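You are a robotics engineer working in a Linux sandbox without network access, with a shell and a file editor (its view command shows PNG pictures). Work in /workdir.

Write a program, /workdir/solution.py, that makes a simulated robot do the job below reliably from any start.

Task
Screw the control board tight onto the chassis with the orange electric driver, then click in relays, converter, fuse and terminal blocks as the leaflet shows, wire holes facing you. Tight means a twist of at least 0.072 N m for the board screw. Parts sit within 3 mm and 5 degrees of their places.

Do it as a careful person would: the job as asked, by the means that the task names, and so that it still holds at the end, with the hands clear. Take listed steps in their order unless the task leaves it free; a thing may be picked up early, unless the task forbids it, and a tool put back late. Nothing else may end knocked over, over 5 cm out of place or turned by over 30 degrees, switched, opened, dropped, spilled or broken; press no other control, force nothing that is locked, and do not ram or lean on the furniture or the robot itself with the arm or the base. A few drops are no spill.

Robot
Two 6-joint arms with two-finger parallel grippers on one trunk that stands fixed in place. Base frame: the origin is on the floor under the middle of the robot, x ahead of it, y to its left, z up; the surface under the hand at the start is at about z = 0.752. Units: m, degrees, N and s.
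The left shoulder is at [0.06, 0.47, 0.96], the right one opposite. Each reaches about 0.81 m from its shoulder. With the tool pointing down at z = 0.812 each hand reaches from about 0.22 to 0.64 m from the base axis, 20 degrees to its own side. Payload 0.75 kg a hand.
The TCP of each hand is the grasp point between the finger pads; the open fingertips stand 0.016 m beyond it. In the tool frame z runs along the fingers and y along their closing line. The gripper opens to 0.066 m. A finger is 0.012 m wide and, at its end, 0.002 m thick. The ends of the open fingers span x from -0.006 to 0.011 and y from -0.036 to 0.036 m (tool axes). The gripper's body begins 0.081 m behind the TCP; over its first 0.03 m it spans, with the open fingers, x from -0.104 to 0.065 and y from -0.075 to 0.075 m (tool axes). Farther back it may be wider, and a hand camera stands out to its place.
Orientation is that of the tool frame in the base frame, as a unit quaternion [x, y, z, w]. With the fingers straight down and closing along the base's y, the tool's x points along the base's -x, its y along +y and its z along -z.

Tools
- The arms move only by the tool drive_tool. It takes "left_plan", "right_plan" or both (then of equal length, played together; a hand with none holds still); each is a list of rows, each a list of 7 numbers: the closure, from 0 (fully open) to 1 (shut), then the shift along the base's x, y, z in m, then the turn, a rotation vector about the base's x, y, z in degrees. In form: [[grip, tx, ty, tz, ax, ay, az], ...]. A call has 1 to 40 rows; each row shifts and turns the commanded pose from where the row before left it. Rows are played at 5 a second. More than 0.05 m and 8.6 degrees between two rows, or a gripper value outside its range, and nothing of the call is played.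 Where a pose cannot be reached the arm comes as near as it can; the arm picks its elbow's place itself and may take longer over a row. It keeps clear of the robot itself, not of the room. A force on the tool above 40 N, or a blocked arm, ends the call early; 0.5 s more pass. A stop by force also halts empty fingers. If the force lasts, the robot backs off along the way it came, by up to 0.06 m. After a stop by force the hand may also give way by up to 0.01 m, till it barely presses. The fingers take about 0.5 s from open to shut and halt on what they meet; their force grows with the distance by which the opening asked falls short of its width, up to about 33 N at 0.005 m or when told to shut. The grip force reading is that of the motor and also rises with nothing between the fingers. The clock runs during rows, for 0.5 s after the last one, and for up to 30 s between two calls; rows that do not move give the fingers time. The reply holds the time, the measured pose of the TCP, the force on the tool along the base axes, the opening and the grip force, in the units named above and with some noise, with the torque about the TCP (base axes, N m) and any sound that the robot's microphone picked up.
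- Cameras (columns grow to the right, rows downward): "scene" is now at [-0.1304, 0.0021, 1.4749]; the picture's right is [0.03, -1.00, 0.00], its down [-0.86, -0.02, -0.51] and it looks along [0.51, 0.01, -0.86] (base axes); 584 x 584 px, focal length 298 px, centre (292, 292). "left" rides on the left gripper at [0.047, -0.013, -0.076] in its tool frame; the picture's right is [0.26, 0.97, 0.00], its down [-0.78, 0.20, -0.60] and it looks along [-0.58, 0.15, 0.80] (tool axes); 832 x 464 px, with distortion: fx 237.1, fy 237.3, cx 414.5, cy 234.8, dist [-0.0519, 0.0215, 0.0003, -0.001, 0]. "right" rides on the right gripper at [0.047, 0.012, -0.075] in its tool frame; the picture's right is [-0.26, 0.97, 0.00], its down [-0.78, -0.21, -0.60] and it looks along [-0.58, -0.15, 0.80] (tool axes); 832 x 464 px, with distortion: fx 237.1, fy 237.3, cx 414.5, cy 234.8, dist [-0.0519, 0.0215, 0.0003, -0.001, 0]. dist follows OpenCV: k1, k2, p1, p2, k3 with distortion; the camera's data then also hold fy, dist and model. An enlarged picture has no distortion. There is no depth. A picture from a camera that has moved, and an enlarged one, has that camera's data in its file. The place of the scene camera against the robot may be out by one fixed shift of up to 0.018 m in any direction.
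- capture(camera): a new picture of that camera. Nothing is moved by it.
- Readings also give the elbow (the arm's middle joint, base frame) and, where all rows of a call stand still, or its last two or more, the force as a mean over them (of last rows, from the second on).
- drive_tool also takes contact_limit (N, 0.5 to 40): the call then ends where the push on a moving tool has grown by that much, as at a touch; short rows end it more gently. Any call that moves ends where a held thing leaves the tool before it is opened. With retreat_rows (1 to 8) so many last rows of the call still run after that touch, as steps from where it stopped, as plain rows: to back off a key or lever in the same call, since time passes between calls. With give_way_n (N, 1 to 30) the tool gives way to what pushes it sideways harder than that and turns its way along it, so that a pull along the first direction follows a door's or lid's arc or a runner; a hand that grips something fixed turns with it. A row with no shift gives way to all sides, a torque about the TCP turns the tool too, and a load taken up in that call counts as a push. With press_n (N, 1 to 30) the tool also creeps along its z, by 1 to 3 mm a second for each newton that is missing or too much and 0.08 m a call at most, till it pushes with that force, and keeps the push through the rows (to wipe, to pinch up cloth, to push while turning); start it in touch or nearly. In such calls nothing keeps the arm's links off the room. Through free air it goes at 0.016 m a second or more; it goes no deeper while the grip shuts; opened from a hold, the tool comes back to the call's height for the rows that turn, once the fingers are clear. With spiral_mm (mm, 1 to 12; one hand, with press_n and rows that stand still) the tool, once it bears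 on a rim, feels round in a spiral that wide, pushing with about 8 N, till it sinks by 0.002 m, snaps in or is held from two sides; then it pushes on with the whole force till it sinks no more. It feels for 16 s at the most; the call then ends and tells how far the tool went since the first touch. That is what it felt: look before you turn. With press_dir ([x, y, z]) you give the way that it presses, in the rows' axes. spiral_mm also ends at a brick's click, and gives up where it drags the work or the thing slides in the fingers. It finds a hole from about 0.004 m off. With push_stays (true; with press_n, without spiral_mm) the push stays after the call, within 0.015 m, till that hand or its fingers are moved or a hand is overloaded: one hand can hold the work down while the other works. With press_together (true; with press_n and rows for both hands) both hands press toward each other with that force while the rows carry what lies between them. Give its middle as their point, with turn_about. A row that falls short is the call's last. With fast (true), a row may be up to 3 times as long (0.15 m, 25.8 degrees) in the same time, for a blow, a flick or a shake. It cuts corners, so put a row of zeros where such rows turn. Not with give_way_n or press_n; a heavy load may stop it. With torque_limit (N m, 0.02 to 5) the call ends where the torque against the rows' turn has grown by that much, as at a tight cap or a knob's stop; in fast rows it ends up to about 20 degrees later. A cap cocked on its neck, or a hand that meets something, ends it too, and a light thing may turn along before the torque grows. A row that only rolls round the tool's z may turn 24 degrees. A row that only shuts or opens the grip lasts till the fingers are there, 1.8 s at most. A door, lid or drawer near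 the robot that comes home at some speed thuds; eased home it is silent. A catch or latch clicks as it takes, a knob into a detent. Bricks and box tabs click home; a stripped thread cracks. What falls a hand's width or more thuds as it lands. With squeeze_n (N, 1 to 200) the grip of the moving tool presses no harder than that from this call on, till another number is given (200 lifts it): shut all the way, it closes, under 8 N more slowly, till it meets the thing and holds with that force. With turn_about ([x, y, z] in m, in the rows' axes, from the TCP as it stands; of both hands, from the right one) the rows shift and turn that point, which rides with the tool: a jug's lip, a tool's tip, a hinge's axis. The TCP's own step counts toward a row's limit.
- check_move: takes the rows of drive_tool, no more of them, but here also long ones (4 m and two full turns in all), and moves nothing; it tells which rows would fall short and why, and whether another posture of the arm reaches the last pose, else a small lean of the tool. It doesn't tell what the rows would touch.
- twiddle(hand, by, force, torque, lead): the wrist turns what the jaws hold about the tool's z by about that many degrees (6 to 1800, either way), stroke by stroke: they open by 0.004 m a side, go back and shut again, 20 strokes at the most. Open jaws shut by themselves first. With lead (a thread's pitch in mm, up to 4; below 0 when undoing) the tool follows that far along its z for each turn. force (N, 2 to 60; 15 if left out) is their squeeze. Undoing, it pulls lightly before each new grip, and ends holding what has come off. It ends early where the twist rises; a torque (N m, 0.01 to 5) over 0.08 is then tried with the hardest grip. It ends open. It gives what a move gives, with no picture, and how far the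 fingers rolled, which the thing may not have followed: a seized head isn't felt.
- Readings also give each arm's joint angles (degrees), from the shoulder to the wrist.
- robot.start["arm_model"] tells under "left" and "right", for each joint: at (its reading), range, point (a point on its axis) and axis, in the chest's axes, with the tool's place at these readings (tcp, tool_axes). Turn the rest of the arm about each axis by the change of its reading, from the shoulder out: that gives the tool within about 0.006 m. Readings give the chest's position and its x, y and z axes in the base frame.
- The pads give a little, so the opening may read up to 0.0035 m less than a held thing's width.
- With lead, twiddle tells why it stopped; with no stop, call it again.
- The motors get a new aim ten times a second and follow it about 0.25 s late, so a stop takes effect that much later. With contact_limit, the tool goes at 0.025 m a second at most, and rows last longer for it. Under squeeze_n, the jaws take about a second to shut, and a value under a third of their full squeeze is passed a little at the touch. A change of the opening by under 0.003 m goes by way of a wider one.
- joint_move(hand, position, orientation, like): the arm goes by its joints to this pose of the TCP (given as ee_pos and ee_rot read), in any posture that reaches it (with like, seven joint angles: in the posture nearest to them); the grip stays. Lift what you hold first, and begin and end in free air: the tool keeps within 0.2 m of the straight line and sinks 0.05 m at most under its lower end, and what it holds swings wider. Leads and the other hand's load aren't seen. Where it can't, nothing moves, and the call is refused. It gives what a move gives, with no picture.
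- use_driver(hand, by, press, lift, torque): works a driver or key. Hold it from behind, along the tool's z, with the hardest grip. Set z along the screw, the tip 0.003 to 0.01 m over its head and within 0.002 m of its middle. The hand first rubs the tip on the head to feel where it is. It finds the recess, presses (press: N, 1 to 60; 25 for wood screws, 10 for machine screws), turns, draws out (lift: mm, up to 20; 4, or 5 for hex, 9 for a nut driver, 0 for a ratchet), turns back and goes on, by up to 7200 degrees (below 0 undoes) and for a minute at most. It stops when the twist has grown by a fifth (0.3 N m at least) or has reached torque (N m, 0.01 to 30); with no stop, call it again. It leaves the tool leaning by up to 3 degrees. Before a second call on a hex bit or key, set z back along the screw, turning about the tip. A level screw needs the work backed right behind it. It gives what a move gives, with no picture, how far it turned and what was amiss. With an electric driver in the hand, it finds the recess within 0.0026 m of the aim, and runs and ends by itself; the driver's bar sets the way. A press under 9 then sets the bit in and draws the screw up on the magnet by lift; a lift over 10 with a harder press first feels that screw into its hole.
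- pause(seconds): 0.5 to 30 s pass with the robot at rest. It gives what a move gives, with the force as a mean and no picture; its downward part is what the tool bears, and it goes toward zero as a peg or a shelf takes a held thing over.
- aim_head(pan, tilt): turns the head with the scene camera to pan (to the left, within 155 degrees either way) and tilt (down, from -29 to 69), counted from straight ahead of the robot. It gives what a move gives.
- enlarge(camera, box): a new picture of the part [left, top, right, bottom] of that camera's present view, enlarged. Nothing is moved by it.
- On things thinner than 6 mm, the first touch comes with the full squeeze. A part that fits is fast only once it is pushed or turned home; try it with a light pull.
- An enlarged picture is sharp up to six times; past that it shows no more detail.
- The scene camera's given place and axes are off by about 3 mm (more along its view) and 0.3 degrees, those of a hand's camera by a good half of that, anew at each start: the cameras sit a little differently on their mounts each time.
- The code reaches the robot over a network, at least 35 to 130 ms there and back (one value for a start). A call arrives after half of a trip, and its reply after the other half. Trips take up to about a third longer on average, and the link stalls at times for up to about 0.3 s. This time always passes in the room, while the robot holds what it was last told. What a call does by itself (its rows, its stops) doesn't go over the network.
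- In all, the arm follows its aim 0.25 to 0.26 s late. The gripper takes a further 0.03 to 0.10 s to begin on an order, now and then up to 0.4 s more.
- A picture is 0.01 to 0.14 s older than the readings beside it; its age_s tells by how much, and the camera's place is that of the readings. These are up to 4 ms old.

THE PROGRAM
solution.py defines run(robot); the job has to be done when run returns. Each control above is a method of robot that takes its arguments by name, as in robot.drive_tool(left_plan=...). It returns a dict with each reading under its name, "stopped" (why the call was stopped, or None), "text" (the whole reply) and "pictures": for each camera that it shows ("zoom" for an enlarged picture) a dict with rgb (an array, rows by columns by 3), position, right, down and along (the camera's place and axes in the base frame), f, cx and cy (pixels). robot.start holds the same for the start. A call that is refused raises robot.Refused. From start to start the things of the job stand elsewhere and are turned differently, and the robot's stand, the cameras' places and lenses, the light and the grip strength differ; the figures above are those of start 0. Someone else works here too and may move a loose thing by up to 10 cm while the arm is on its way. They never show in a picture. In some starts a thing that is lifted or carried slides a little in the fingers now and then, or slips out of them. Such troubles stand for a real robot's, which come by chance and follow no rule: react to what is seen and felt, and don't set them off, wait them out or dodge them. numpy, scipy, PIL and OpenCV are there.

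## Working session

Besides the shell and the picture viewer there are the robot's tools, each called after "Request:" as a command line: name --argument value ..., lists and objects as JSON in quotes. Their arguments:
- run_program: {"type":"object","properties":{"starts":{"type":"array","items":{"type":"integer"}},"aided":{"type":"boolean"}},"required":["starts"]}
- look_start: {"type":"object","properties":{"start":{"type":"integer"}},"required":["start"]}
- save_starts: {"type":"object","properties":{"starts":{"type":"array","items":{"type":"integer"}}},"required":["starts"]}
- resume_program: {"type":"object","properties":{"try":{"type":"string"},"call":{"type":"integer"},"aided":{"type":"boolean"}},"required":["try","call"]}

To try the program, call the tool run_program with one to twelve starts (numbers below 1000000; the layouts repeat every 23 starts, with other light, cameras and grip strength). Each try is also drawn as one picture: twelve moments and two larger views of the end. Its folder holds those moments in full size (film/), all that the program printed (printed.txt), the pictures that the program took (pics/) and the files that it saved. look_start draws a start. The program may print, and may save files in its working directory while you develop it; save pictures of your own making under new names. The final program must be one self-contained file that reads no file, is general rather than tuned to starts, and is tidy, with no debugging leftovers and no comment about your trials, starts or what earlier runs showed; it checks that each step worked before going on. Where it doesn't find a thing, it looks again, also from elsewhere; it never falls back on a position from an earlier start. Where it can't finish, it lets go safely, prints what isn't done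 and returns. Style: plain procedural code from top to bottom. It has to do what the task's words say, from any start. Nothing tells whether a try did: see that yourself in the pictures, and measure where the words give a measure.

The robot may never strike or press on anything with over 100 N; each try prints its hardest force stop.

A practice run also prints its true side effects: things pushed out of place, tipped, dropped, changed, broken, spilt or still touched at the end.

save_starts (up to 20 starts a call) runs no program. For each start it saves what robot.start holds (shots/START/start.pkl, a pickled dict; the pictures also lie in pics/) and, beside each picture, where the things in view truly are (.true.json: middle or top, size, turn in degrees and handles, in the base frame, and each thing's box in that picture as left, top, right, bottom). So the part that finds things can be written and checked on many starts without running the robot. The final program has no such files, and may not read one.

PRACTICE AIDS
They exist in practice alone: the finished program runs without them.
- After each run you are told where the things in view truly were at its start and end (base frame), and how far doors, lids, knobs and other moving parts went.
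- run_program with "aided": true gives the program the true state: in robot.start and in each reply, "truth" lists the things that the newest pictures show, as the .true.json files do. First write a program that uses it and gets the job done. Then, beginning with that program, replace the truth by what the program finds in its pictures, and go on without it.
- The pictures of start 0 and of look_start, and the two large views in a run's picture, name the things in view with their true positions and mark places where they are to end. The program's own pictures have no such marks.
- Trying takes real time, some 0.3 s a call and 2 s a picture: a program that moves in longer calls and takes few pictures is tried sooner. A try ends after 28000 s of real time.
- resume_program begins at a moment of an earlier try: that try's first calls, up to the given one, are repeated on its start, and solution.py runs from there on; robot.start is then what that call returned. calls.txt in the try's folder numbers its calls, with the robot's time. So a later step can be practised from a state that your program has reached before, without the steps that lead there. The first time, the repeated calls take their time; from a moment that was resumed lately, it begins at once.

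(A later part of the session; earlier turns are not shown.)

```bash
cd /workdir && cat src/j_steps.py src/z_run.py
```

```text
# ------------------------------------------------------------------ the steps of the job

def near_pictures(job, point, reach):
    """Pictures of the place round a point, from the head and from each hand that is near it."""
    room = around(point, reach)
    near = [arm for arm in job["arms"] if norm(hand_frame(arm)[:3, 3] - point) < 0.3]
    return pinned(job, [scene_picture(job, room)] + [hand_picture(job, arm, room, 900) for arm in near], point)


def hole_is_empty(job, hole):
    """Whether any camera shows a screw hole dark, with its white ring all round it."""
    frame = on_board(job, *hole, 0)
    circles = carry(frame, [circle_edges(0 * Z, radius, "white", 36)[:, AT] for radius in mm(4, 1.6)])
    for picture in near_pictures(job, frame[:3, 3], 0.022):
        pixels = project(picture, circles)
        ring, middle = tone(sample(picture["rgb"], pixels))[..., 0]
        note("ring", np.ptp(ring), ring.min() - middle.max(), np.all(sample(picture["free"], pixels) > 250))  # DEV
        sketch(job, picture, MODELS["screw"], shifted(frame, -Z * 0.011))  # DEV
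        if np.ptp(ring) < 0.35 and ring.min() > middle.max() + 0.35:
            return True
    return False


def see_seated(job, thing, seat, sigma):
    """Look at a thing that the hand has just left; returns how far it lies from its seat, as a twist."""
    model, blockers = thing["model"], blockers_for(job, [thing])
    point = carry(seat, model["middle"])
    pictures = near_pictures(job, point, model["radius"] + 0.008)
    if thing["kind"] in PARTS:
        pictures = close_views(pictures, model, point)
    found = search(pictures, model, seat, sigma, blockers, point, 2)
    note("seated", thing["kind"], found["hits"], found["share"], twist_between(seat, found["frame"], point) / spread(1, 1))  # DEV
    for picture in pictures: sketch(job, picture, model, found["frame"], blockers)  # DEV
    if found["share"] < 0.33:
        lose(job, thing, point)
        raise Trouble("the " + thing["kind"] + " isn't where the hand left it")
    thing["frame"] = found["frame"]
    return twist_between(seat, found["frame"], point)


def on_board(job, x, y, z):
    """A frame on the board as it sits, or will sit, on the chassis."""
    board = things_of(job, "board")[0]
    frame = board["frame"] if board["seat"] else things_of(job, "chassis")[0]["frame"] @ pose(mm(0, 0, 19.8))
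    return frame @ pose(mm(x, y, z))


def all_round(frame, step):
    return [frame @ upright(0 * Z, yaw) for yaw in range(0, 360, step)]


def seats_at(job, kind, place):
    """The frames that a screw or part may have at a place on the board when the hand lets go of it."""
    if kind == "screw":
        return all_round(on_board(job, *place, -7), 30)
    return all_round(on_board(job, *place, SOCKET_FLOOR), 360 if "terminal" in kind else 180)


def put_aside(job, thing, board):
    """Move a small thing to a place from which it can go to the board later."""
    kind, ways = thing["kind"], ways_to_take(job, thing)
    places = SCREW_HOLES[2:] if kind == "screw" else [(x, y) for other, x, y in SOCKETS if other == kind]
    if ways and take(job, ways[0]):
        note("plan", kind, middle_of(thing), "early cost", ways[0]["cost"], "pitch", 180 - lean_of(ways[0]["grip"]), "skew", skew_of(kind, ways[0]["grip"]))  # DEV
        plan = plan_with_stop(job, room_for(job, thing, board), [way_in_hand(ways[0]["arm"])],
                              [seat for place in places for seat in seats_at(job, kind, place)])
        if plan is None:
            raise Trouble("there is no room for the " + kind)
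        put_down(job, plan["arm"], [plan["stop"]])


def least_cost(job, thing, extra=(), without=()):
    """How hard a thing is to take with these solids added to the bench and these things gone from it."""
    ways = ways_to_take(dict(job, things=standing(job, without)), thing, extra)
    return ways[0]["cost"] if ways else OUT_OF_REACH


def fetch_out(job):
    """Put aside those screws and parts that the board would cut off from the hands, and what is in their way."""
    board = placed(MODELS["board"]["solids"], on_board(job, 0, 0, 0))
    parts = [box for kind, x, y in SOCKETS for box in placed(MODELS[kind]["solids"], seats_at(job, kind, (x, y))[0])]
    for kind in HANDLED:
        look_about(job, kind, len(things_of(job, kind)))
        for thing in loose_things(job, kind):
            if thing["model"]["small"] and least_cost(job, thing) > 6:
                inspect(job, thing)
    for _ in range(8):
        small = [thing for kind in ("screw", *PARTS) for thing in loose_things(job, kind)]
        to_move = []
        for i, thing in enumerate(small):
            earlier = [other for other in small[:i] if other["kind"].split()[-1] != thing["kind"].split()[-1]]
            later = least_cost(job, thing, board + ([] if thing["kind"] == "screw" else parts), earlier)
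            now = least_cost(job, thing) if later > 4 else later
            if now < later - 1:
                to_move.append(thing)
            elif later >= OUT_OF_REACH:
                to_move += [other for other in small if 0 < norm(middle_of(other) - middle_of(thing)) < 0.14
                            and least_cost(job, thing, without=[other]) < OUT_OF_REACH][:1]
        if not to_move:
            return
        put_aside(job, to_move[0], board)


def seat_board(job):
    seat = on_board(job, 0, 0, 0)
    arm = fetch(job, "board", [seat])
    seat, watcher = bring_over(job, arm, [seat], 0.008)
    for _ in range(5):
        settle(job, arm, hand_for(arm, seat, 0.012), MM)
        push(job, arm, hand_for(arm, seat), 2, 2)
        if norm(twist_between(seat, measure_load(job, arm, watcher)) / spread(2, 1.2)) < 1:
            break
        glide(job, arm, hand_for(arm, seat, 0.016), learn=False)
        measure_load(job, arm, watcher)
    else:
        raise Trouble("the board doesn't go over its pins")
    board = let_go(job, arm)
    if norm(see_seated(job, board, seat, spread(1.5, 1)) / spread(1.6, 1)) > 1:
        raise Trouble("the board doesn't lie flat on its posts")
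    board["seat"] = "chassis"


def check_screw(job, screw):
    hole = screw["seat"]
    if hole_is_empty(job, hole):
        lose(job, screw, on_board(job, *hole, 0)[:3, 3])
        raise Trouble("the screw doesn't stand in its hole")


def set_screw(job, hole):
    """Stand a screw in a hole of the board."""
    seats = seats_at(job, "screw", hole)
    arm = fetch(job, "screw", seats)
    seat, watcher = bring_over(job, arm, seats, 0.007)
    for _ in range(4):
        feel_in(job, arm, watcher, shifted(seat, Z * 0.007), 0.6 * MM)
        push(job, arm, hand_for(arm, seat, -1.5 * MM), 0.5)
        if (load_frame(arm) - seat)[2, 3] > MM:
            push(job, arm, hand_for(arm, seat, -1.5 * MM), 0.5, stir=1.5 * MM)
        if (load_frame(arm) - seat)[2, 3] < MM and not hole_is_empty(job, hole):
            break
        glide(job, arm, shifted(hand_frame(arm), Z * 0.025), learn=False)
        sight(job, arm)
        measure_load(job, arm, watcher)
    else:
        raise Trouble("the screw doesn't go down its hole")
    screw = let_go(job, arm)
    screw["seat"], screw["frame"] = hole, on_board(job, *hole, -11)
    check_screw(job, screw)


def driver_seats(job, hole):
    return all_round(on_board(job, *hole, 3), 10)


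def take_driver(job, tasks):
    """Take the driver by the grip that suits most of the tasks, each of which is a list of seats."""
    for _ in range(4):
        if not loose_things(job, "driver"):
            hunt(job, "driver")
        driver = things_of(job, "driver")[0]
        room = room_for(job, driver)

        def onward(way):
            efforts = np.array([best_seat(room, way["arm"], way["grip"], way["width"], seats)[0] for seats in tasks])
            height = 0.195 if efforts.max() > 6 else 0.165
            return np.minimum(efforts, 8).sum() + abs(carry(way["grip"], PAD)[2] - height) / 0.03

        plan = cheapest(ways_to_take(job, driver), onward)
        if plan is None:
            break
        note("driver plan", plan["arm"]["name"], plan["cost"], carry(plan["grip"], PAD), 180 - lean_of(plan["grip"]), [round(best_seat(room, plan["arm"], plan["grip"], plan["width"], seats)[0], 1) for seats in tasks])  # DEV
        if take(job, plan):
            return plan["arm"]
    raise Trouble("no hand can get at the driver")


def plan_hand_over(job, giver, seats):
    """Where the driver is held out, and the other hand's grip on it that reaches one of the seats."""
    taker, driver, width = other_arm(job, giver), giver["load"], giver["width"]
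    room, best = room_for(job, driver), None
    ways = [{"cost": best_seat(room, taker, grip, width, seats)[0], "grip": grip} for grip, _ in grips_for("driver", np.eye(4))]
    ways.sort(key=lambda way: way["cost"])
    for x in (0.28, 0.36, 0.44):
        for place in all_round(pose((x, 0, MAT + 0.07)), 15):
            giving = effort(room, giver, hand_for(giver, place), 0.066)
            if giving < (best["cost"] if best else OUT_OF_REACH):
                solids = arm_solids(dict(giver, opening=0.066), joints_for(giver, hand_for(giver, place)))
                beside = room_for(job, driver, [(centre, half + 5 * MM) for centre, half in solids])
                way = cheapest(ways, lambda way: giving + effort(beside, taker, place @ way["grip"], 0.066),
                               best["cost"] if best else OUT_OF_REACH)
                best = dict(way, place=place) if way else best
    if best is None:
        raise Trouble("the hands can't pass the driver on")
    note("hand over", best["cost"], best["place"][:3, 3], yaw_of(best["place"]), carry(best["grip"], PAD), best["grip"][:3, 2])  # DEV
    return best["place"], best["grip"]


def hand_over(job, giver, seats):
    taker, driver = other_arm(job, giver), giver["load"]
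    place, grip = plan_hand_over(job, giver, seats)
    park(job, taker)
    travel(job, giver, joints_for(giver, hand_for(giver, place)))
    measure_load(job, giver)
    settle(job, giver, hand_for(giver, place), 2 * MM)
    travel(job, taker, joints_for(taker, backed_off("driver", place @ grip), joints_for(taker, place @ grip)))
    sight(job, taker)
    picture = hand_picture(job, taker, around(carry(place, driver["model"]["middle"]), 0.09))
    found = search([picture], driver["model"], load_frame(giver), spread(2, 0.7), centre=carry(place @ grip, PAD))
    note("offered", found["hits"], found["share"], twist_between(load_frame(giver), found["frame"], carry(place @ grip, PAD)) / spread(1, 1))  # DEV
    sketch(job, picture, driver["model"], found["frame"])  # DEV
    driver["frame"] = found["frame"] if found["share"] > 0.5 else load_frame(giver)
    settle(job, taker, driver["frame"] @ grip, 1.5 * MM)
    close_on(job, taker, driver, grip, giver["width"])
    let_go(job, giver)
    park(job, giver)
    measure_load(job, taker)
    return taker


def driver_hand(job, tasks):
    """The arm that holds the driver so that it reaches the first of the tasks."""
    arm = next((arm for arm in job["arms"] if arm["load"]), None) or take_driver(job, tasks)
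    room = room_for(job, arm["load"])
    if best_seat(room, arm, inverse(arm["hold"]), arm["width"], tasks[0])[0] > 9:
        arm = hand_over(job, arm, tasks[0])
    return arm


def drive(job, arm, seat):
    """Press the driver on the screw, which makes it run, till the screw is down, has twisted back and sinks no more.
    Returns that twist, or 0."""
    board = seat[2, 3] - 0.003
    push(job, arm, hand_for(arm, seat, 2.5 * MM), 3, 0)
    heights, twists = [load_frame(arm)[2, 3] - board], [0.0]
    for count in range(28):
        reply = push(job, arm, hand_for(arm, seat, heights[-1] - 3.3 * MM), 7, 0)
        heights.append(load_frame(arm)[2, 3] - board)
        twists.append(reply[arm["name"] + "_ft_torque"][2])
        note("drive", heights[-1] * 1000, reply[arm["name"] + "_ft_torque"])  # DEV
        twist = max(twists[-5:-1]) - np.clip(np.median(twists), 0, 0.07)
        if count > 1 and twist > 0.13 and heights[-1] < 2.3 * MM and heights[-3] - heights[-1] < 0.4 * MM:
            return twist
        if count > 4 and heights[-7] - heights[-1] < 0.5 * MM or heights[-1] < -2 * MM:
            break
    return 0.0


def tighten(job, hole):
    if not any(screw["seat"] == hole for screw in things_of(job, "screw")):
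        set_screw(job, hole)
    screws = [screw for screw in things_of(job, "screw") if screw["seat"] and not screw["tight"]]
    screws.sort(key=lambda screw: screw["seat"] != hole)
    tasks = [driver_seats(job, screw["seat"]) for screw in screws]
    arm = driver_hand(job, tasks)
    seat, watcher = bring_over(job, arm, tasks[0], 0.007)
    for _ in range(4):
        measure_tip(job, arm, watcher)
        settle(job, arm, hand_for(arm, seat, 0.009), MM)
        twist = drive(job, arm, seat)
        glide(job, arm, shifted(hand_frame(arm), Z * 0.016), learn=False)
        if twist:
            print("The screw at", hole, "is tight: it twists back with", round(twist, 2), "N m.")
            screws[0]["tight"], screws[0]["frame"] = True, on_board(job, *hole, -16)
            return
        measure_load(job, arm, watcher)
        glide(job, arm, hand_for(arm, seat, 0.013))
        check_screw(job, screws[0])
    raise Trouble("the screw doesn't get tight")


def return_driver(job):
    driver = things_of(job, "driver")[0]
    home = driver["home"]
    if loose_things(job, "driver") and norm(twist_between(home, driver["frame"]) / spread(15, 28)) < 1:
        return
    seats = [upright(carry(home, Z * 0.05) - Z * 0.05, yaw_of(home) + yaw) for yaw in (0, 10, -10, 20, -20)]
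    arm = driver_hand(job, [seats])
    seat, _ = bring_over(job, arm, seats, 0.064, watched=False)
    for _ in range(3):
        feel_in(job, arm, None, shifted(seat, Z * 0.061), 1.5 * MM)
        push(job, arm, hand_for(arm, seat, 0.05), 1.5)
        if (load_frame(arm) - seat)[2, 3] < 0.053:
            break
        glide(job, arm, hand_for(arm, seat, 0.074), learn=False)
        measure_load(job, arm)
    else:
        raise Trouble("the driver doesn't go down its holder")
    glide(job, arm, hand_for(arm, seat, -MM), learn=False)
    if norm(see_seated(job, let_go(job, arm), seat, spread(3, 1.5)) / spread(15, 15)) > 1:
        raise Trouble("the driver doesn't stand in its holder")


def press_home(job, arm, seat):
    """Push the part down its socket harder and harder till it clicks; tells whether it did."""
    for force, stir in ((11, 0), (14, 2.5), (19, 0), (24, 2.5)):
        push(job, arm, hand_for(arm, seat), force, 2, stir * MM)
        if has_clicked(job):
            break
    push(job, arm, hand_for(arm, seat), 2)
    return has_clicked(job)


def grip_higher(job, arm, depth):
    """Take a new grip on a part that stands in its socket, if the fingers would come down on the rim."""
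    part, hand = arm["load"], hand_frame(arm)
    rise = depth + 4 * MM - carry(inverse(arm["hold"]), finger_outline(arm["opening"], [0]))[..., 2].min()
    if rise > 2 * MM:
        part["frame"], arm["load"] = load_frame(arm), None
        set_opening(job, arm, opening_for(arm["width"], False))
        settle(job, arm, shifted(hand, Z * rise), MM)
        close_on(job, arm, part, inverse(part["frame"]) @ shifted(hand, Z * rise), arm["width"])
    return rise > 2 * MM


def click_in(job, kind, x, y):
    seats = seats_at(job, kind, (x, y))
    depth = (PARTS[kind][2] - SOCKET_FLOOR) * MM
    arm = fetch(job, kind, seats)
    seat, watcher = bring_over(job, arm, seats, depth)
    job["heard"] = ""
    for _ in range(3):
        stir_in(job, arm, watcher, shifted(seat, Z * depth))
        if press_home(job, arm, seat) or grip_higher(job, arm, depth) and press_home(job, arm, seat):
            break
        glide(job, arm, hand_for(arm, seat, depth + 0.008), learn=False)
        measure_load(job, arm, watcher)
    else:
        raise Trouble("the " + kind + " doesn't click in")
    part = let_go(job, arm, False)
    if norm(see_seated(job, part, seat, spread(1, 2)) / spread(2, 4)) > 1 or not has_clicked(job):
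        raise Trouble("the " + kind + " doesn't sit home")
    part["seat"], part["frame"] = (x, y), seat


# ------------------------------------------------------------------ the job

def new_job(robot):
    start = robot.start
    job = {"robot": robot, "arms": [new_arm("left", 1, start), new_arm("right", -1, start)], "gains": None,
           "heard": "", "misses": [], "lost at": {}}
    take_readings(job, start)
    for arm in job["arms"]:
        shot = start["pictures"][arm["name"]]
        arm["view"] = as_picture(shot, given_frame(shot))
        arm["mount"] = arm["given mount"] = inverse(chain(arm, arm["q"])[0]) @ given_frame(shot)
        arm["aim"] = arm["q"] - lag(arm, arm["q"], 0)
        arm["park"] = joints_for(arm, pointing(arm, arm["shoulder"] + [0.2, 0.14 * arm["side"], 0.13], 10))
    lowest = min(hand_frame(arm)[2, 3] for arm in job["arms"])
    unseen = {"solids": [solid(0 * Z, (3, 3, min(lowest - 0.05, 0.98)))]}
    counts = {"screw": 4, "blue relay": 2, "yellow relay": 2}
    job["things"] = [new_thing("bench", np.eye(4), unseen)]
    job["things"] += [new_thing(kind) for kind in MODELS for _ in range(counts.get(kind, 1))]
    return job


def look_round(job):
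    """Move the arms out of the way and find the things on the bench."""
    for arm in job["arms"]:
        park(job, arm)
    for pan, tilt in ((0, 50), (8, 44), (-8, 56)):
        job["robot"].aim_head(pan=pan, tilt=tilt)
        shot = job["robot"].capture(camera="scene")["pictures"]["scene"]
        job["scene"] = as_picture(shot, given_frame(shot))
        job["tiles"] = bench_tiles(job["scene"])
        bench = {"solids": [solid(0 * Z, (3, 3, MAT)), solid(0 * Z, (2 * DECK_FRONT, 1.3, DECK_TOP))]}
        job["things"] = [new_thing("bench", np.eye(4), bench)] + [new_thing(old["kind"]) for old in job["things"][1:]]
        survey(job)
        if all(loose_things(job, kind) for kind in ("chassis", "holder")):
            return
    raise Trouble("the chassis or the driver's holder isn't to be seen")


def calibrate(job, arm):
    """Learn how the hand truly lies against its readings, by looking at the chassis from several sides."""
    point = things_of(job, "chassis")[0]["frame"][:3, 3] + Y * 0.03 * arm["side"]
    park(job, other_arm(job, arm))
    mounted, sightings = False, 0
    for slope, spin, reach in ((60, 0, 0.26), (45, 45, 0.22), (45, -45, 0.22), (75, 0, 0.2), (40, 0, 0.3),
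                               (50, 25, 0.26), (50, -25, 0.26), (35, 10, 0.2)):
        q = viewpoint(job, arm, point, reach, (slope, slope - 15), (spin,)) if sightings < 4 else None
        if q is not None:
            travel(job, arm, q)
            fingers = carry(hand_frame(arm), around(Z * 0.005, 0.05))
            mounted = mounted or learn_mount(arm, [hand_picture(job, arm), hand_picture(job, arm, fingers)])
            sightings += mounted and sight(job, arm)
    if sightings < 2:
        raise Trouble("the " + arm["name"] + " hand's camera doesn't make out the chassis")


def put_away(job, arm):
    """Put what the hand holds in a safe place."""
    thing = arm["load"]
    if thing["kind"] == "driver":
        return_driver(job)
    elif thing["kind"] == "board":
        put_down(job, arm, [thing["home"]])
    else:
        measure_load(job, arm)
        room = room_for(job, thing)
        sides = [stops for stops in stops_for(job, thing) if stops and seat_for_load(room, arm, stops)[0] < OUT_OF_REACH]
        put_down(job, arm, (sides + [[thing["home"]]])[0])


def lift_clear(job, arm):
    """Raise a hand that is close to the things on the bench."""
    for _ in range(3):
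        goal = shifted(hand_frame(arm), Z * 0.028)
        if clearance(arm, arm["q"], present_shape(arm), obstacles_for(job)) < 0.012 and line_joints(arm, arm["q"], goal):
            glide(job, arm, goal, learn=False)


def tidy_up(job):
    """After a step has gone wrong: empty the hands and look at the bench anew."""
    for arm in job["arms"]:
        lift_clear(job, arm)
    for arm in job["arms"]:
        if arm["load"]:
            put_away(job, arm)
    if "tiles" in job:
        survey(job)


def attempt(job, name, step, *details):
    """Do a step, and again from a fresh look if it goes wrong; tells whether it is done."""
    for tries in range(6):
        try:
            if tries:
                tidy_up(job)
            step(job, *details)
            return True
        except Exception as trouble:
            print("While trying to", name + ":", trouble)
            if not isinstance(trouble, Trouble): import traceback; traceback.print_exc(file=sys.stdout)  # DEV
            save(job, "trouble")  # DEV
    return False


def set_down_here(job, arm):
    """Lower the load till it touches whatever is under it, and let go."""
    height = lowest_point(arm["load"]["model"], load_frame(arm)) - MAT
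    glide(job, arm, shifted(hand_frame(arm), -Z * height), 0.02, learn=False, contact_limit=8)
    let_go(job, arm)


def stand_down(job):
    """Leave both hands empty and clear of the work."""
    for unload in (put_away, put_away, set_down_here):
        for arm in sorted(job["arms"], key=lambda arm: not arm["load"]):
            try:
                lift_clear(job, arm)
                if arm["load"]:
                    unload(job, arm)
                park(job, arm)
            except Exception as trouble:
                print("While clearing the", arm["name"], "hand:", trouble)


def steps_of(job):
    steps = [("find the things", look_round)]
    steps += [("calibrate the " + arm["name"] + " hand", calibrate, arm) for arm in job["arms"][::-1]]
    steps += [("fetch out what is hard to reach", fetch_out), ("seat the board", seat_board)]
    steps += [(f"set a screw at {hole}", set_screw, hole) for hole in SCREW_HOLES]
    steps += [(f"tighten the screw at {hole}", tighten, hole) for hole in SCREW_HOLES[::-1]]
    steps += [("put the driver back", return_driver)]
    return steps + [(f"click in the {kind} at {x, y}", click_in, kind, x, y) for kind, x, y in SOCKETS]


def run(robot):
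    job = new_job(robot)
    steps = steps_of(job)
    while steps and attempt(job, *steps[0]):
        steps.pop(0)
    stand_down(job)
    print("Not done: " + "; ".join(step[0] for step in steps) if steps else "The control unit is put together.")
```

```bash
cd /workdir && cat src/f_move.py src/b_arm.py
```

```text
# ------------------------------------------------------------------ moving

class Trouble(Exception):
    """A step didn't work."""


def burden(arm):
    return WEIGHTS.get(arm["load"]["kind"], 0) if arm["load"] else 0


def strength_left(arm, q, weight):
    """What the shoulder has left to rise with; at zero it can only just hold the arm out."""
    return 1.4 - gravity_levers(arm, q)[1] * (1 + 0.09 * weight)


def lag(arm, q, way):
    """How far the soft joints come to rest from their aim after turning that way (-1 to 1)."""
    load = gravity_levers(arm, q)
    sag = load * [0, 1.25, 0.9, 0.3, 0.3, 0] + arm["bias"][0] - burden(arm) * jacobian(arm, q)[2] / JOINT_STIFFNESS
    friction = [0.14, 0.2, 0.1, 0.1, 0.1, 0.12] + np.abs(load) * [0, 0.55, 0, 0, 0, 0] + arm["bias"][1]
    return sag - friction * way


def learn_lag(arm, wanted, way):
    miss = np.clip(arm["q"] - wanted, -1, 1) * np.abs(way)
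    arm["bias"] = np.clip(arm["bias"] + [0.2 * miss, -0.15 * miss * way], [[-1], [-0.1]], [[1], [0.6]])


def play(job, arm, aims, grips=None, **options):
    """Send joint aims to the arm as rows of drive_tool."""
    grips = [arm["grip"]] * len(aims) if grips is None else grips
    aims = np.clip(aims, JOINT_LOW - JOINT_RESERVE, JOINT_HIGH + JOINT_RESERVE)
    for first in range(0, len(aims), 40):
        rows = []
        for aim, grip in zip(aims[first:first + 40], grips[first:]):
            step = twist_between(chain(arm, arm["aim"])[0], chain(arm, aim)[0]).round(9)
            rows.append([float(grip), *step[:3].tolist(), *np.degrees(step[3:]).tolist()])
            arm["aim"], arm["grip"] = np.array(aim), grip
        reply = take_readings(job, job["robot"].drive_tool(**{arm["name"] + "_plan": rows}, **options))
        job["heard"] += str(reply.get("heard") or "")
        if reply["stopped"] or "out of reach" in reply["text"] or np.abs(arm["q"] - arm["aim"]).max() > 14:
            note("out of step", arm["name"], arm["q"], arm["aim"])  # DEV
            take_readings(job, job["robot"].pause(seconds=0.5))
            arm["aim"], arm["in step"] = arm["q"] - lag(arm, arm["q"], 0), False
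            break
    for each in job["arms"]:
        if each["load"] and each["opening"] < 2 * MM:
            lost, each["load"] = each["load"], None
            lose(job, lost, hand_frame(each)[:3, 3])
            raise Trouble("the " + lost["kind"] + " has left the " + each["name"] + " hand")
    return reply


def paced(arm, aims, speed):
    """Rows that lead smoothly from the first of these aims through the others; speed is in m/s."""
    fine = [aims[0]]
    for a, b in zip(aims, aims[1:]):
        fine.extend(np.linspace(a, b, int(np.abs(b - a).max() / 3) + 2)[1:])
    frames, turns = [chain(arm, q)[0] for q in fine], np.diff(fine, axis=0)
    steps = np.array([twist_between(a, b) for a, b in zip(frames, frames[1:])])
    spare = np.array([strength_left(arm, q, burden(arm)) for q in fine[1:]])
    seconds = np.max([norm(steps[:, :3]) / speed, 0.3 * norm(steps[:, 3:]) / speed, np.abs(turns).max(1) / 50,
                      -turns[:, 1] / np.maximum(40 * spare, 1.5)], 0)
    clock = np.r_[0, np.cumsum(seconds + 1e-9)]
    count = int(clock[-1] / 0.2) + 1
    pace = np.r_[0.5, np.ones(count - 1), 0.5] if clock[-1] * speed > 0.02 else np.ones(count)
    times = np.cumsum(pace) / pace.sum() * clock[-1]
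    return list(np.array([np.interp(times, clock, column) for column in np.transpose(fine)]).T)


def get_in_step(job, arm):
    """Tell the arm to be where it is, so that its aim is known exactly."""
    aim = np.clip(arm["q"] - lag(arm, arm["q"], 0), JOINT_LOW, JOINT_HIGH)
    tool = chain(arm, aim)[0]
    try:
        take_readings(job, job["robot"].joint_move(
            hand=arm["name"], position=tool[:3, 3].tolist(), like=np.insert(aim * arm["signs"], 2, 0).tolist(),
            orientation=Rotation.from_matrix(tool[:3, :3]).as_quat().tolist()))
        arm["aim"], arm["in step"] = aim, True
    except job["robot"].Refused as refusal:
        print("The", arm["name"], "arm goes on from its reading:", refusal)


def line_joints(arm, q, goal):
    """Postures along the straight way to the goal frame, or None."""
    start, route = hand_frame(arm, q), [q]
    twist = twist_between(start, goal)
    count = int(max(norm(twist[:3]) / 0.012, norm(twist[3:]) / 0.05)) + 1
    for share in np.arange(1, count + 1) / count:
        q = joints_for(arm, nudged(start, twist * share), q)
        if q is None or np.abs(q - route[-1]).max() > 25:
            return None
        route.append(q)
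    return route


def glide(job, arm, goal, speed=0.05, learn=True, **options):
    """Move the hand along a straight line."""
    route = line_joints(arm, arm["q"], goal)
    if route is None:
        raise Trouble("the " + arm["name"] + " hand doesn't reach")
    ways = np.tanh(np.diff(route, axis=0) / 0.05)
    aims = [q - lag(arm, q, way) for q, way in zip(route, [ways[0], *ways])]
    rows = paced(arm, [arm["aim"], aims[0]], 0.15) + paced(arm, aims, speed)
    reply = play(job, arm, rows + rows[-1:], **options)
    if learn and arm["in step"]:
        learn_lag(arm, route[-1], ways[-1])
    note("glide miss", twist_between(goal, hand_frame(arm)) / spread(1, 1), arm["force"])  # DEV
    return reply


def settle(job, arm, goal, within):
    """Glide to the goal, and draw each joint on by what it lacks if the hand comes to rest too far from it."""
    if not arm["in step"]:
        get_in_step(job, arm)
    glide(job, arm, goal)
    for _ in range(3):
        if norm((hand_frame(arm) - goal)[:3, 3] * [1, 1, 0.6]) < within:
            break
        q = joints_for(arm, goal, arm["q"])
        way = np.tanh((q - arm["q"]) / 0.05)
        lead, least = arm["aim"] - arm["q"], -lag(arm, q, 0.7 * way)
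        play(job, arm, paced(arm, [arm["aim"], q + np.where((least - lead) * way > 0, least, lead)], 0.1))
        note("settle miss", twist_between(goal, hand_frame(arm)) / spread(1, 1), arm["force"])  # DEV


def push(job, arm, goal, force, rest=1, stir=0.0):
    """Move to the goal, or till something is in the way, and bear down there with about this force; with stir, the
    aim then goes twice round a circle of that radius."""
    q, deeper = (joints_for(arm, shifted(goal, -Z * depth), arm["q"], -0.8) for depth in (0, 2 * MM))
    if q is None or deeper is None:
        raise Trouble("the " + arm["name"] + " hand doesn't reach")
    way = np.tanh((deeper - arm["q"]) / 0.05)
    tip = chain(arm, q)[0] @ (arm["hold"] if arm["load"] else np.eye(4))
    start, end = arm["q"] - lag(arm, arm["q"], way), q - lag(arm, q, way)
    beyond = end - force * jacobian(arm, q, tip[:3, 3])[2] / JOINT_STIFFNESS
    rows = paced(arm, [arm["aim"], start], 0.15) + paced(arm, [start, end], 0.02) + paced(arm, [end, beyond], 0.04)
    sideways = np.degrees(np.linalg.pinv(jacobian(arm, q), 0.02)[:, :3])
    rows += [beyond + sideways @ turn(Z, angle)[:, 0] * stir for angle in range(0, 720, 60) if stir]
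    reply = play(job, arm, rows + [beyond] * rest)
    note("push", force, twist_between(goal, hand_frame(arm), tip[:3, 3]) / spread(1, 1), arm["force"])  # DEV
    return reply


def set_opening(job, arm, width, **options):
    return play(job, arm, [arm["aim"]], [float(np.clip(1 - width / 0.066, 0, 1))], **options)


def skin(solids, step):
    """Points all over the solids."""
    points = [np.zeros((0, 3))]
    for centre, half in solids:
        grid = np.stack(np.meshgrid(*(np.linspace(-1, 1, int(2 * h / step) + 2) for h in half)), -1).reshape(-1, 3)
        points.append(carry(centre, grid[np.abs(grid).max(1) == 1] * half))
    return np.vstack(points)


def distances(points, obstacles):
    """From each of the packed solids to each point; below zero inside."""
    centres, halves = obstacles
    beyond = np.abs((points - centres[:, None, :3, 3]) @ centres[:, :3, :3]) - halves[:, None]
    return norm(np.maximum(beyond, 0)) + np.minimum(beyond.max(-1), 0)


def gap(points, obstacles):
    """The least distance between points and packed solids, up to 4 cm."""
    middle = points.mean(0, keepdims=True)
    near = distances(middle, obstacles)[:, 0] < norm(points - middle).max() + 0.04
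    return distances(points, (obstacles[0][near], obstacles[1][near])).min(initial=0.04)


def hand_shape(arm, opening, load=()):
    """Groups of points in the tool frame, each with the room that it needs beyond the fingers'."""
    fingers = finger_outline(opening, mm(0, 4, 9, 15, 22, 30, 40, 52, 70))
    fingers = np.concatenate([fingers, (fingers[:, ::2] + fingers[:, 1::2]) / 2], 1).reshape(-1, 3)
    shape = [(fingers, 0), (skin(gripper_solids(arm), 0.035), 4 * MM)]
    return shape + [(skin(load, 0.025), 0)] if load else shape


def present_shape(arm):
    return hand_shape(arm, arm["opening"], placed(arm["load"]["model"]["solids"], arm["hold"]) if arm["load"] else ())


def clearance(arm, q, shape, obstacles):
    hand, joints = hand_frame(arm, q), chain(arm, q)[2]
    forearm = gap(np.linspace(joints[2], joints[3], 10), (obstacles[0], obstacles[1] + 0.05))
    return min(forearm, *(gap(carry(hand, points), obstacles) - room for points, room in shape))


def obstacles_for(job, arm=None, but=()):
    """The things on the bench, packed; for an arm, the other arm and its load as well."""
    solids = solids_of(standing(job, but))
    if arm:
        other = other_arm(job, arm)
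        solids += arm_solids(other) + ([] if any(other["load"] is thing for thing in but) else load_solids(other))
    return packed(solids)


def raised(arm, q, height, fold=0):
    """The posture with the hand about that much higher and, by fold degrees of the elbow, nearer."""
    angle = np.degrees(height / max(norm(chain(arm, q)[2][3, :2] - arm["shoulder"][:2]), 0.3))
    fold = np.clip(135 - q[2], 0, fold)
    wrist = (angle - fold / 2) * np.cos(np.radians(q[3]))
    return np.clip(q + [0, -angle - fold / 2, fold, 0, wrist, 0], JOINT_LOW, JOINT_HIGH)


def drawn_in(arm, q):
    """The posture with the elbow folded and the hand tipped up to keep its height, which relieves the shoulder."""
    axes = chain(arm, q)[0][:3, :3]
    axes = turn(unit(np.cross(axes[:, 2], Z)), 32) @ axes
    wrist = chain(arm, q + [0, -1.5, 20, 0, 0, 0])[2][3]
    return np.clip(ideal_joints(arm, pose(wrist + axes[:, 2] * HAND, axes), q), JOINT_LOW + 5, JOINT_HIGH - 5)


def route_room(arm, route, shape, obstacles, enough):
    """By how much a route keeps more room than it should; gives up below enough."""
    postures = np.array(route[:1] + paced(arm, route, 0.1))
    points = np.array([chain(arm, q)[0][:3, 3] for q in postures])
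    gone = np.r_[0, np.cumsum(norm(np.diff(points, axis=0)))]
    first, last = (clearance(arm, q, shape, obstacles) for q in (route[0], route[-1]))
    wanted = np.minimum(0.022, np.minimum(first + 0.12 * gone, last + 0.12 * (gone[-1] - gone)) - 3 * MM)
    room = 1.0
    for i in np.argsort(np.arange(len(postures)) * 0.618 % 1):
        room = min(room, clearance(arm, postures[i], shape, obstacles) - wanted[i])
        if room < enough:
            break
    return room


def find_route(job, arm, goal):
    shape, obstacles, outsets = present_shape(arm), obstacles_for(job, arm), [[arm["q"]]]
    if strength_left(arm, arm["q"], burden(arm)) < min(0.08, strength_left(arm, goal, burden(arm)) - 0.03):
        outsets.insert(0, [arm["q"], drawn_in(arm, arm["q"])])
    best, best_room = None, -0.008
    for outset in outsets:
        ends = [(q, hand_frame(arm, q)[2, 3]) for q in (outset[-1], goal)]
        for extra, fold in [(None, 0), (0.01, 0), (0.04, 0), (0.08, 0), (0.03, 40), (0.14, 0), (0.08, 70), (0.22, 0),
                            (0.2, 50), (0.3, 20)]:
            over = [raised(arm, q, max(ends[0][1], ends[1][1]) + extra - z, fold) for q, z in ends if extra]
            room = route_room(arm, outset + over + [goal], shape, obstacles, best_room)
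            if room > best_room:
                best, best_room = outset + over + [goal], room
            if room > 0:
                return best
    return best


def travel(job, arm, goal, opening=0.066):
    """Move through free air to a posture; the other arm makes way if it has to. Empty fingers go to the opening."""
    if not arm["in step"]:
        get_in_step(job, arm)
    if not arm["load"]:
        arm["grip"], arm["opening"] = 1 - opening / 0.066, max(opening, arm["opening"])
    other = other_arm(job, arm)
    movable = not other["load"] and not is_parked(other) and goal is not arm["park"]
    crowded = movable and clearance(arm, goal, present_shape(arm), packed(arm_solids(other))) < 0.025
    route = None if crowded else find_route(job, arm, goal)
    if route is None and movable:
        park(job, other)
        route = find_route(job, arm, goal)
    if route is None:
        raise Trouble("there is no free way for the " + arm["name"] + " arm")
    way = np.tanh((route[-1] - route[-2]) / 0.05)
    aims = [arm["aim"]] + [q - lag(arm, q, 0) for q in route[1:-1]] + [goal - lag(arm, goal, way)]
    rows = paced(arm, aims, 0.13 if burden(arm) else 0.2)
    if play(job, arm, rows + rows[-1:])["stopped"]:
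        raise Trouble("the " + arm["name"] + " arm was stopped on its way")


def is_parked(arm):
    return np.abs(arm["q"] - arm["park"]).max() < 5


def park(job, arm):
    if not is_parked(arm):
        travel(job, arm, arm["park"])


def pointing(arm, point, tilt=0, spin=0):
    """A tool frame at the point: fingers down, tilted away from the shoulder, camera on the shoulder's side."""
    out = point - arm["shoulder"]
    return pose(point, turn(Z, np.degrees(np.arctan2(out[1], out[0])) + spin) @ turn(Y, 180 - tilt))


def sees(arm, q, points, blockers):
    """Whether the hand's camera has a clear view of the points in this posture."""
    hand = hand_frame(arm, q)
    camera = hand @ arm["mount"]
    local = carry(inverse(camera), points)
    framed = np.all(np.abs(local[:, :2]) < local[:, 2:] * [0.8, 0.6]) and local[:, 2].max() < 0.42
    return framed and not hidden(camera[:3, 3], points, blockers + placed(finger_solids(0.066), hand)).any()


def viewpoint(job, arm, point, reach, slopes, spins=(0, 25, -25, 50, -50), suits=None):
    """A posture in which the camera has the point between the open fingers, looking down by one of the slopes."""
    shape, obstacles = hand_shape(arm, 0.066), obstacles_for(job, arm)
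    eye = arm["mount"][:3, 3]
    for slope in slopes:
        for spin in spins:
            for distance in (reach, 1.3 * reach):
                frame = pointing(arm, point, 66 - slope, spin) @ pose(-eye - unit(Z * 0.03 - eye) * distance)
                q = joints_for(arm, frame, spare=1)
                if q is not None and abs(q[4]) > 12 and clearance(arm, q, shape, obstacles) > 0.028:
                    if suits is None or suits(q):
                        return q
    return None

# ------------------------------------------------------------------ the arms
# Joint vectors are in degrees: heading, shoulder, elbow, forearm roll, wrist pitch, wrist roll.

UPPER_ARM, FOREARM, HAND = np.array([0.06, 0, 0.3]), 0.3, 0.19975
JOINT_LOW = np.array([-170, -60, 17, -170, -100, -172])
JOINT_HIGH = np.array([170, 69.7, 165, 170, 123, 172])
JOINT_SPARE = np.array([3, 1, 6, 5, 4, 5])          # what plans keep in hand
JOINT_RESERVE = np.array([4, 0.2, 4, 4, 2.5, 2.5])  # what is left beyond the limits above
JOINT_STIFFNESS = np.radians([60, 300, 230, 80, 120, 20])       # N m for each degree
# How a hand truly lies against its readings: base twist, joint offsets, sag under gravity, tool twist.
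ERROR_SIGMA = np.r_[spread(9, 0.4), np.radians([0.6, 1, 1, 2, 2, 3]), np.radians([1, 1.5, 0.6, 0.6]), spread(3, 0.7)]


def new_arm(name, side, start):
    return {"name": name, "side": side, "signs": np.array([-side, 1, 1, -side, 1, -side]),
            "shoulder": np.round(np.add(start["chest position"], start["arm_model"][name]["point"][1]), 3),
            "error": np.zeros(len(ERROR_SIGMA)), "doubt": np.diag(ERROR_SIGMA ** 2), "rest": np.eye(4),
            "bias": np.zeros((2, 6)), "aim": None, "in step": False, "grip": 0.0, "gains": None,
            "load": None, "hold": np.eye(4), "width": 0.0}


def chain(arm, q):
    """The tool frame, the six joint axes and a point on each of them."""
    waist = turn(Z, q[0])
    fore = waist @ turn(Y, q[1] + q[2])
    rolled = fore @ turn(Z, q[3])
    tool = rolled @ turn(Y, q[4]) @ turn(Z, q[5])
    elbow = arm["shoulder"] + waist @ turn(Y, q[1]) @ UPPER_ARM
    wrist = elbow + fore[:, 2] * FOREARM
    axes = np.array([Z, waist[:, 1], waist[:, 1], fore[:, 2], rolled[:, 1], tool[:, 2]])
    points = np.array([arm["shoulder"], arm["shoulder"], elbow, wrist, wrist, wrist])
    return pose(wrist + tool[:, 2] * HAND, tool), axes, points


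def jacobian(arm, q, point=None):
    """Twist of a point on the hand for each radian of each joint."""
    tool, axes, points = chain(arm, q)
    return np.c_[np.cross(axes, (tool[:3, 3] if point is None else point) - points), axes].T


def gravity_levers(arm, q):
    """A measure of the arm's own weight on each joint."""
    tool, axes, points = chain(arm, q)
    elbow, wrist = points[2], points[3]
    levers = wrist + 0.09 * tool[:3, 2] - points
    levers[:3] += 0.8 * ((elbow + wrist) / 2 - points[:3])
    levers[1] += 0.6 * (elbow - points[1])
    return (levers[:, 0] * axes[:, 1] - levers[:, 1] * axes[:, 0]) * [0, 1, 1, 10, 10, 0]


def bent(arm, q):
    error = arm["error"]
    return np.degrees(error[6:12] + np.r_[0, error[12:16], 0] * gravity_levers(arm, q))


def error_frames(arm):
    error = arm["error"]
    return nudged(np.eye(4), error[:6], arm["shoulder"]), nudged(np.eye(4), error[16:]) @ arm["rest"]


def hand_frame(arm, q=None):
    """Where the fingers truly are at these joint readings."""
    q = arm["q"] if q is None else q
    base, tool = error_frames(arm)
    return base @ chain(arm, q + bent(arm, q))[0] @ tool


def ideal_joints(arm, tool, near):
    wrist = tool[:3, 3] - tool[:3, 2] * HAND - arm["shoulder"]
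    upper = norm(UPPER_ARM)
    fold = (wrist @ wrist - upper ** 2 - FOREARM ** 2) / (2 * upper * FOREARM)
    if abs(fold) > 1:
        return None
    fold, crook = np.arccos(fold), np.arctan2(UPPER_ARM[0], UPPER_ARM[2])
    rise = np.arctan2(norm(wrist[:2]), wrist[2]) - np.arctan2(FOREARM * np.sin(fold), upper + FOREARM * np.cos(fold))
    q = np.degrees([np.arctan2(wrist[1], wrist[0]), rise - crook, fold + crook])
    m = (turn(Z, q[0]) @ turn(Y, q[1] + q[2])).T @ tool[:3, :3]
    end = np.degrees([np.arctan2(m[1, 2], m[0, 2]), np.arccos(np.clip(m[2, 2], -1, 1)), np.arctan2(m[2, 1], -m[2, 0])])
    flipped = wrap(end * [1, -1, 1] + [180, 0, 180])
    roll = 0 if near is None else near[3]
    return np.r_[q, end if abs(end[0] - roll) <= abs(flipped[0] - roll) else flipped]


def joints_for(arm, frame, near=None, spare=-0.5):
    """The joint readings at which the fingers are truly at frame, or None if out of reach; spare (up to 1) keeps
    some of each joint's range in hand."""
    base, tool = error_frames(arm)
    q = ideal_joints(arm, inverse(base) @ frame @ inverse(tool), near)
    if q is None:
        return None
    q = q - bent(arm, q - bent(arm, q))
    return q if np.all(np.minimum(q - JOINT_LOW, JOINT_HIGH - q) > spare * JOINT_SPARE) else None


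def error_slope(arm):
    """The hand's twist for a change of each number of the arm's error."""
    frame, moves = hand_frame(arm), jacobian(arm, arm["q"])
    base = np.eye(6)
    base[:3, 3:] = np.cross(np.eye(3), frame[:3, 3] - arm["shoulder"]).T
    return np.hstack([base, moves, (moves * gravity_levers(arm, arm["q"]))[:, 1:5], np.kron(np.eye(2), frame[:3, :3])])


def learn_error(arm, seen, covariance):
    """Kalman update of the arm's error from one sighting of its true hand frame."""
    frame, slope = hand_frame(dict(arm, rest=np.eye(4))), error_slope(arm)
    miss = twist_between(frame, seen)
    scatter = np.diag(spread(0.8, 0.2) ** 2)
    total = slope @ arm["doubt"] @ slope.T + 4 * covariance + scatter
    if miss @ np.linalg.solve(total, miss) > 60:
        return False
    gain = arm["doubt"] @ slope.T @ np.linalg.inv(total)
    arm["error"] = arm["error"] + gain @ miss
    arm["doubt"] = arm["doubt"] - gain @ slope @ arm["doubt"]
    rest = scatter @ np.linalg.solve(total, miss)
    arm["rest"] = inverse(frame) @ nudged(frame, rest)
    return True


def sharpen_joints(arm, q, tool):
    """Joint readings and the tool's reading are both rounded; together they tell more."""
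    grain = spread(0.1, 0.035)
    rows = np.vstack([jacobian(arm, q) / grain[:, None], np.eye(6) / np.radians(0.05)])
    miss = np.r_[twist_between(chain(arm, q)[0], tool) / grain, np.zeros(6)]
    return q + np.degrees(np.linalg.lstsq(rows, miss, rcond=None)[0])


def take_readings(job, reply):
    for arm in job["arms"]:
        name = arm["name"]
        tool = pose(reply[name + "_ee_pos"], Rotation.from_quat(reply[name + "_ee_rot"]).as_matrix())
        arm["q"] = sharpen_joints(arm, np.delete(reply[name + "_joint angles"], 2) * arm["signs"], tool)
        arm["opening"], arm["force"] = reply[name + "_opening"], np.array(reply[name + "_contact_force"])
    return reply
```

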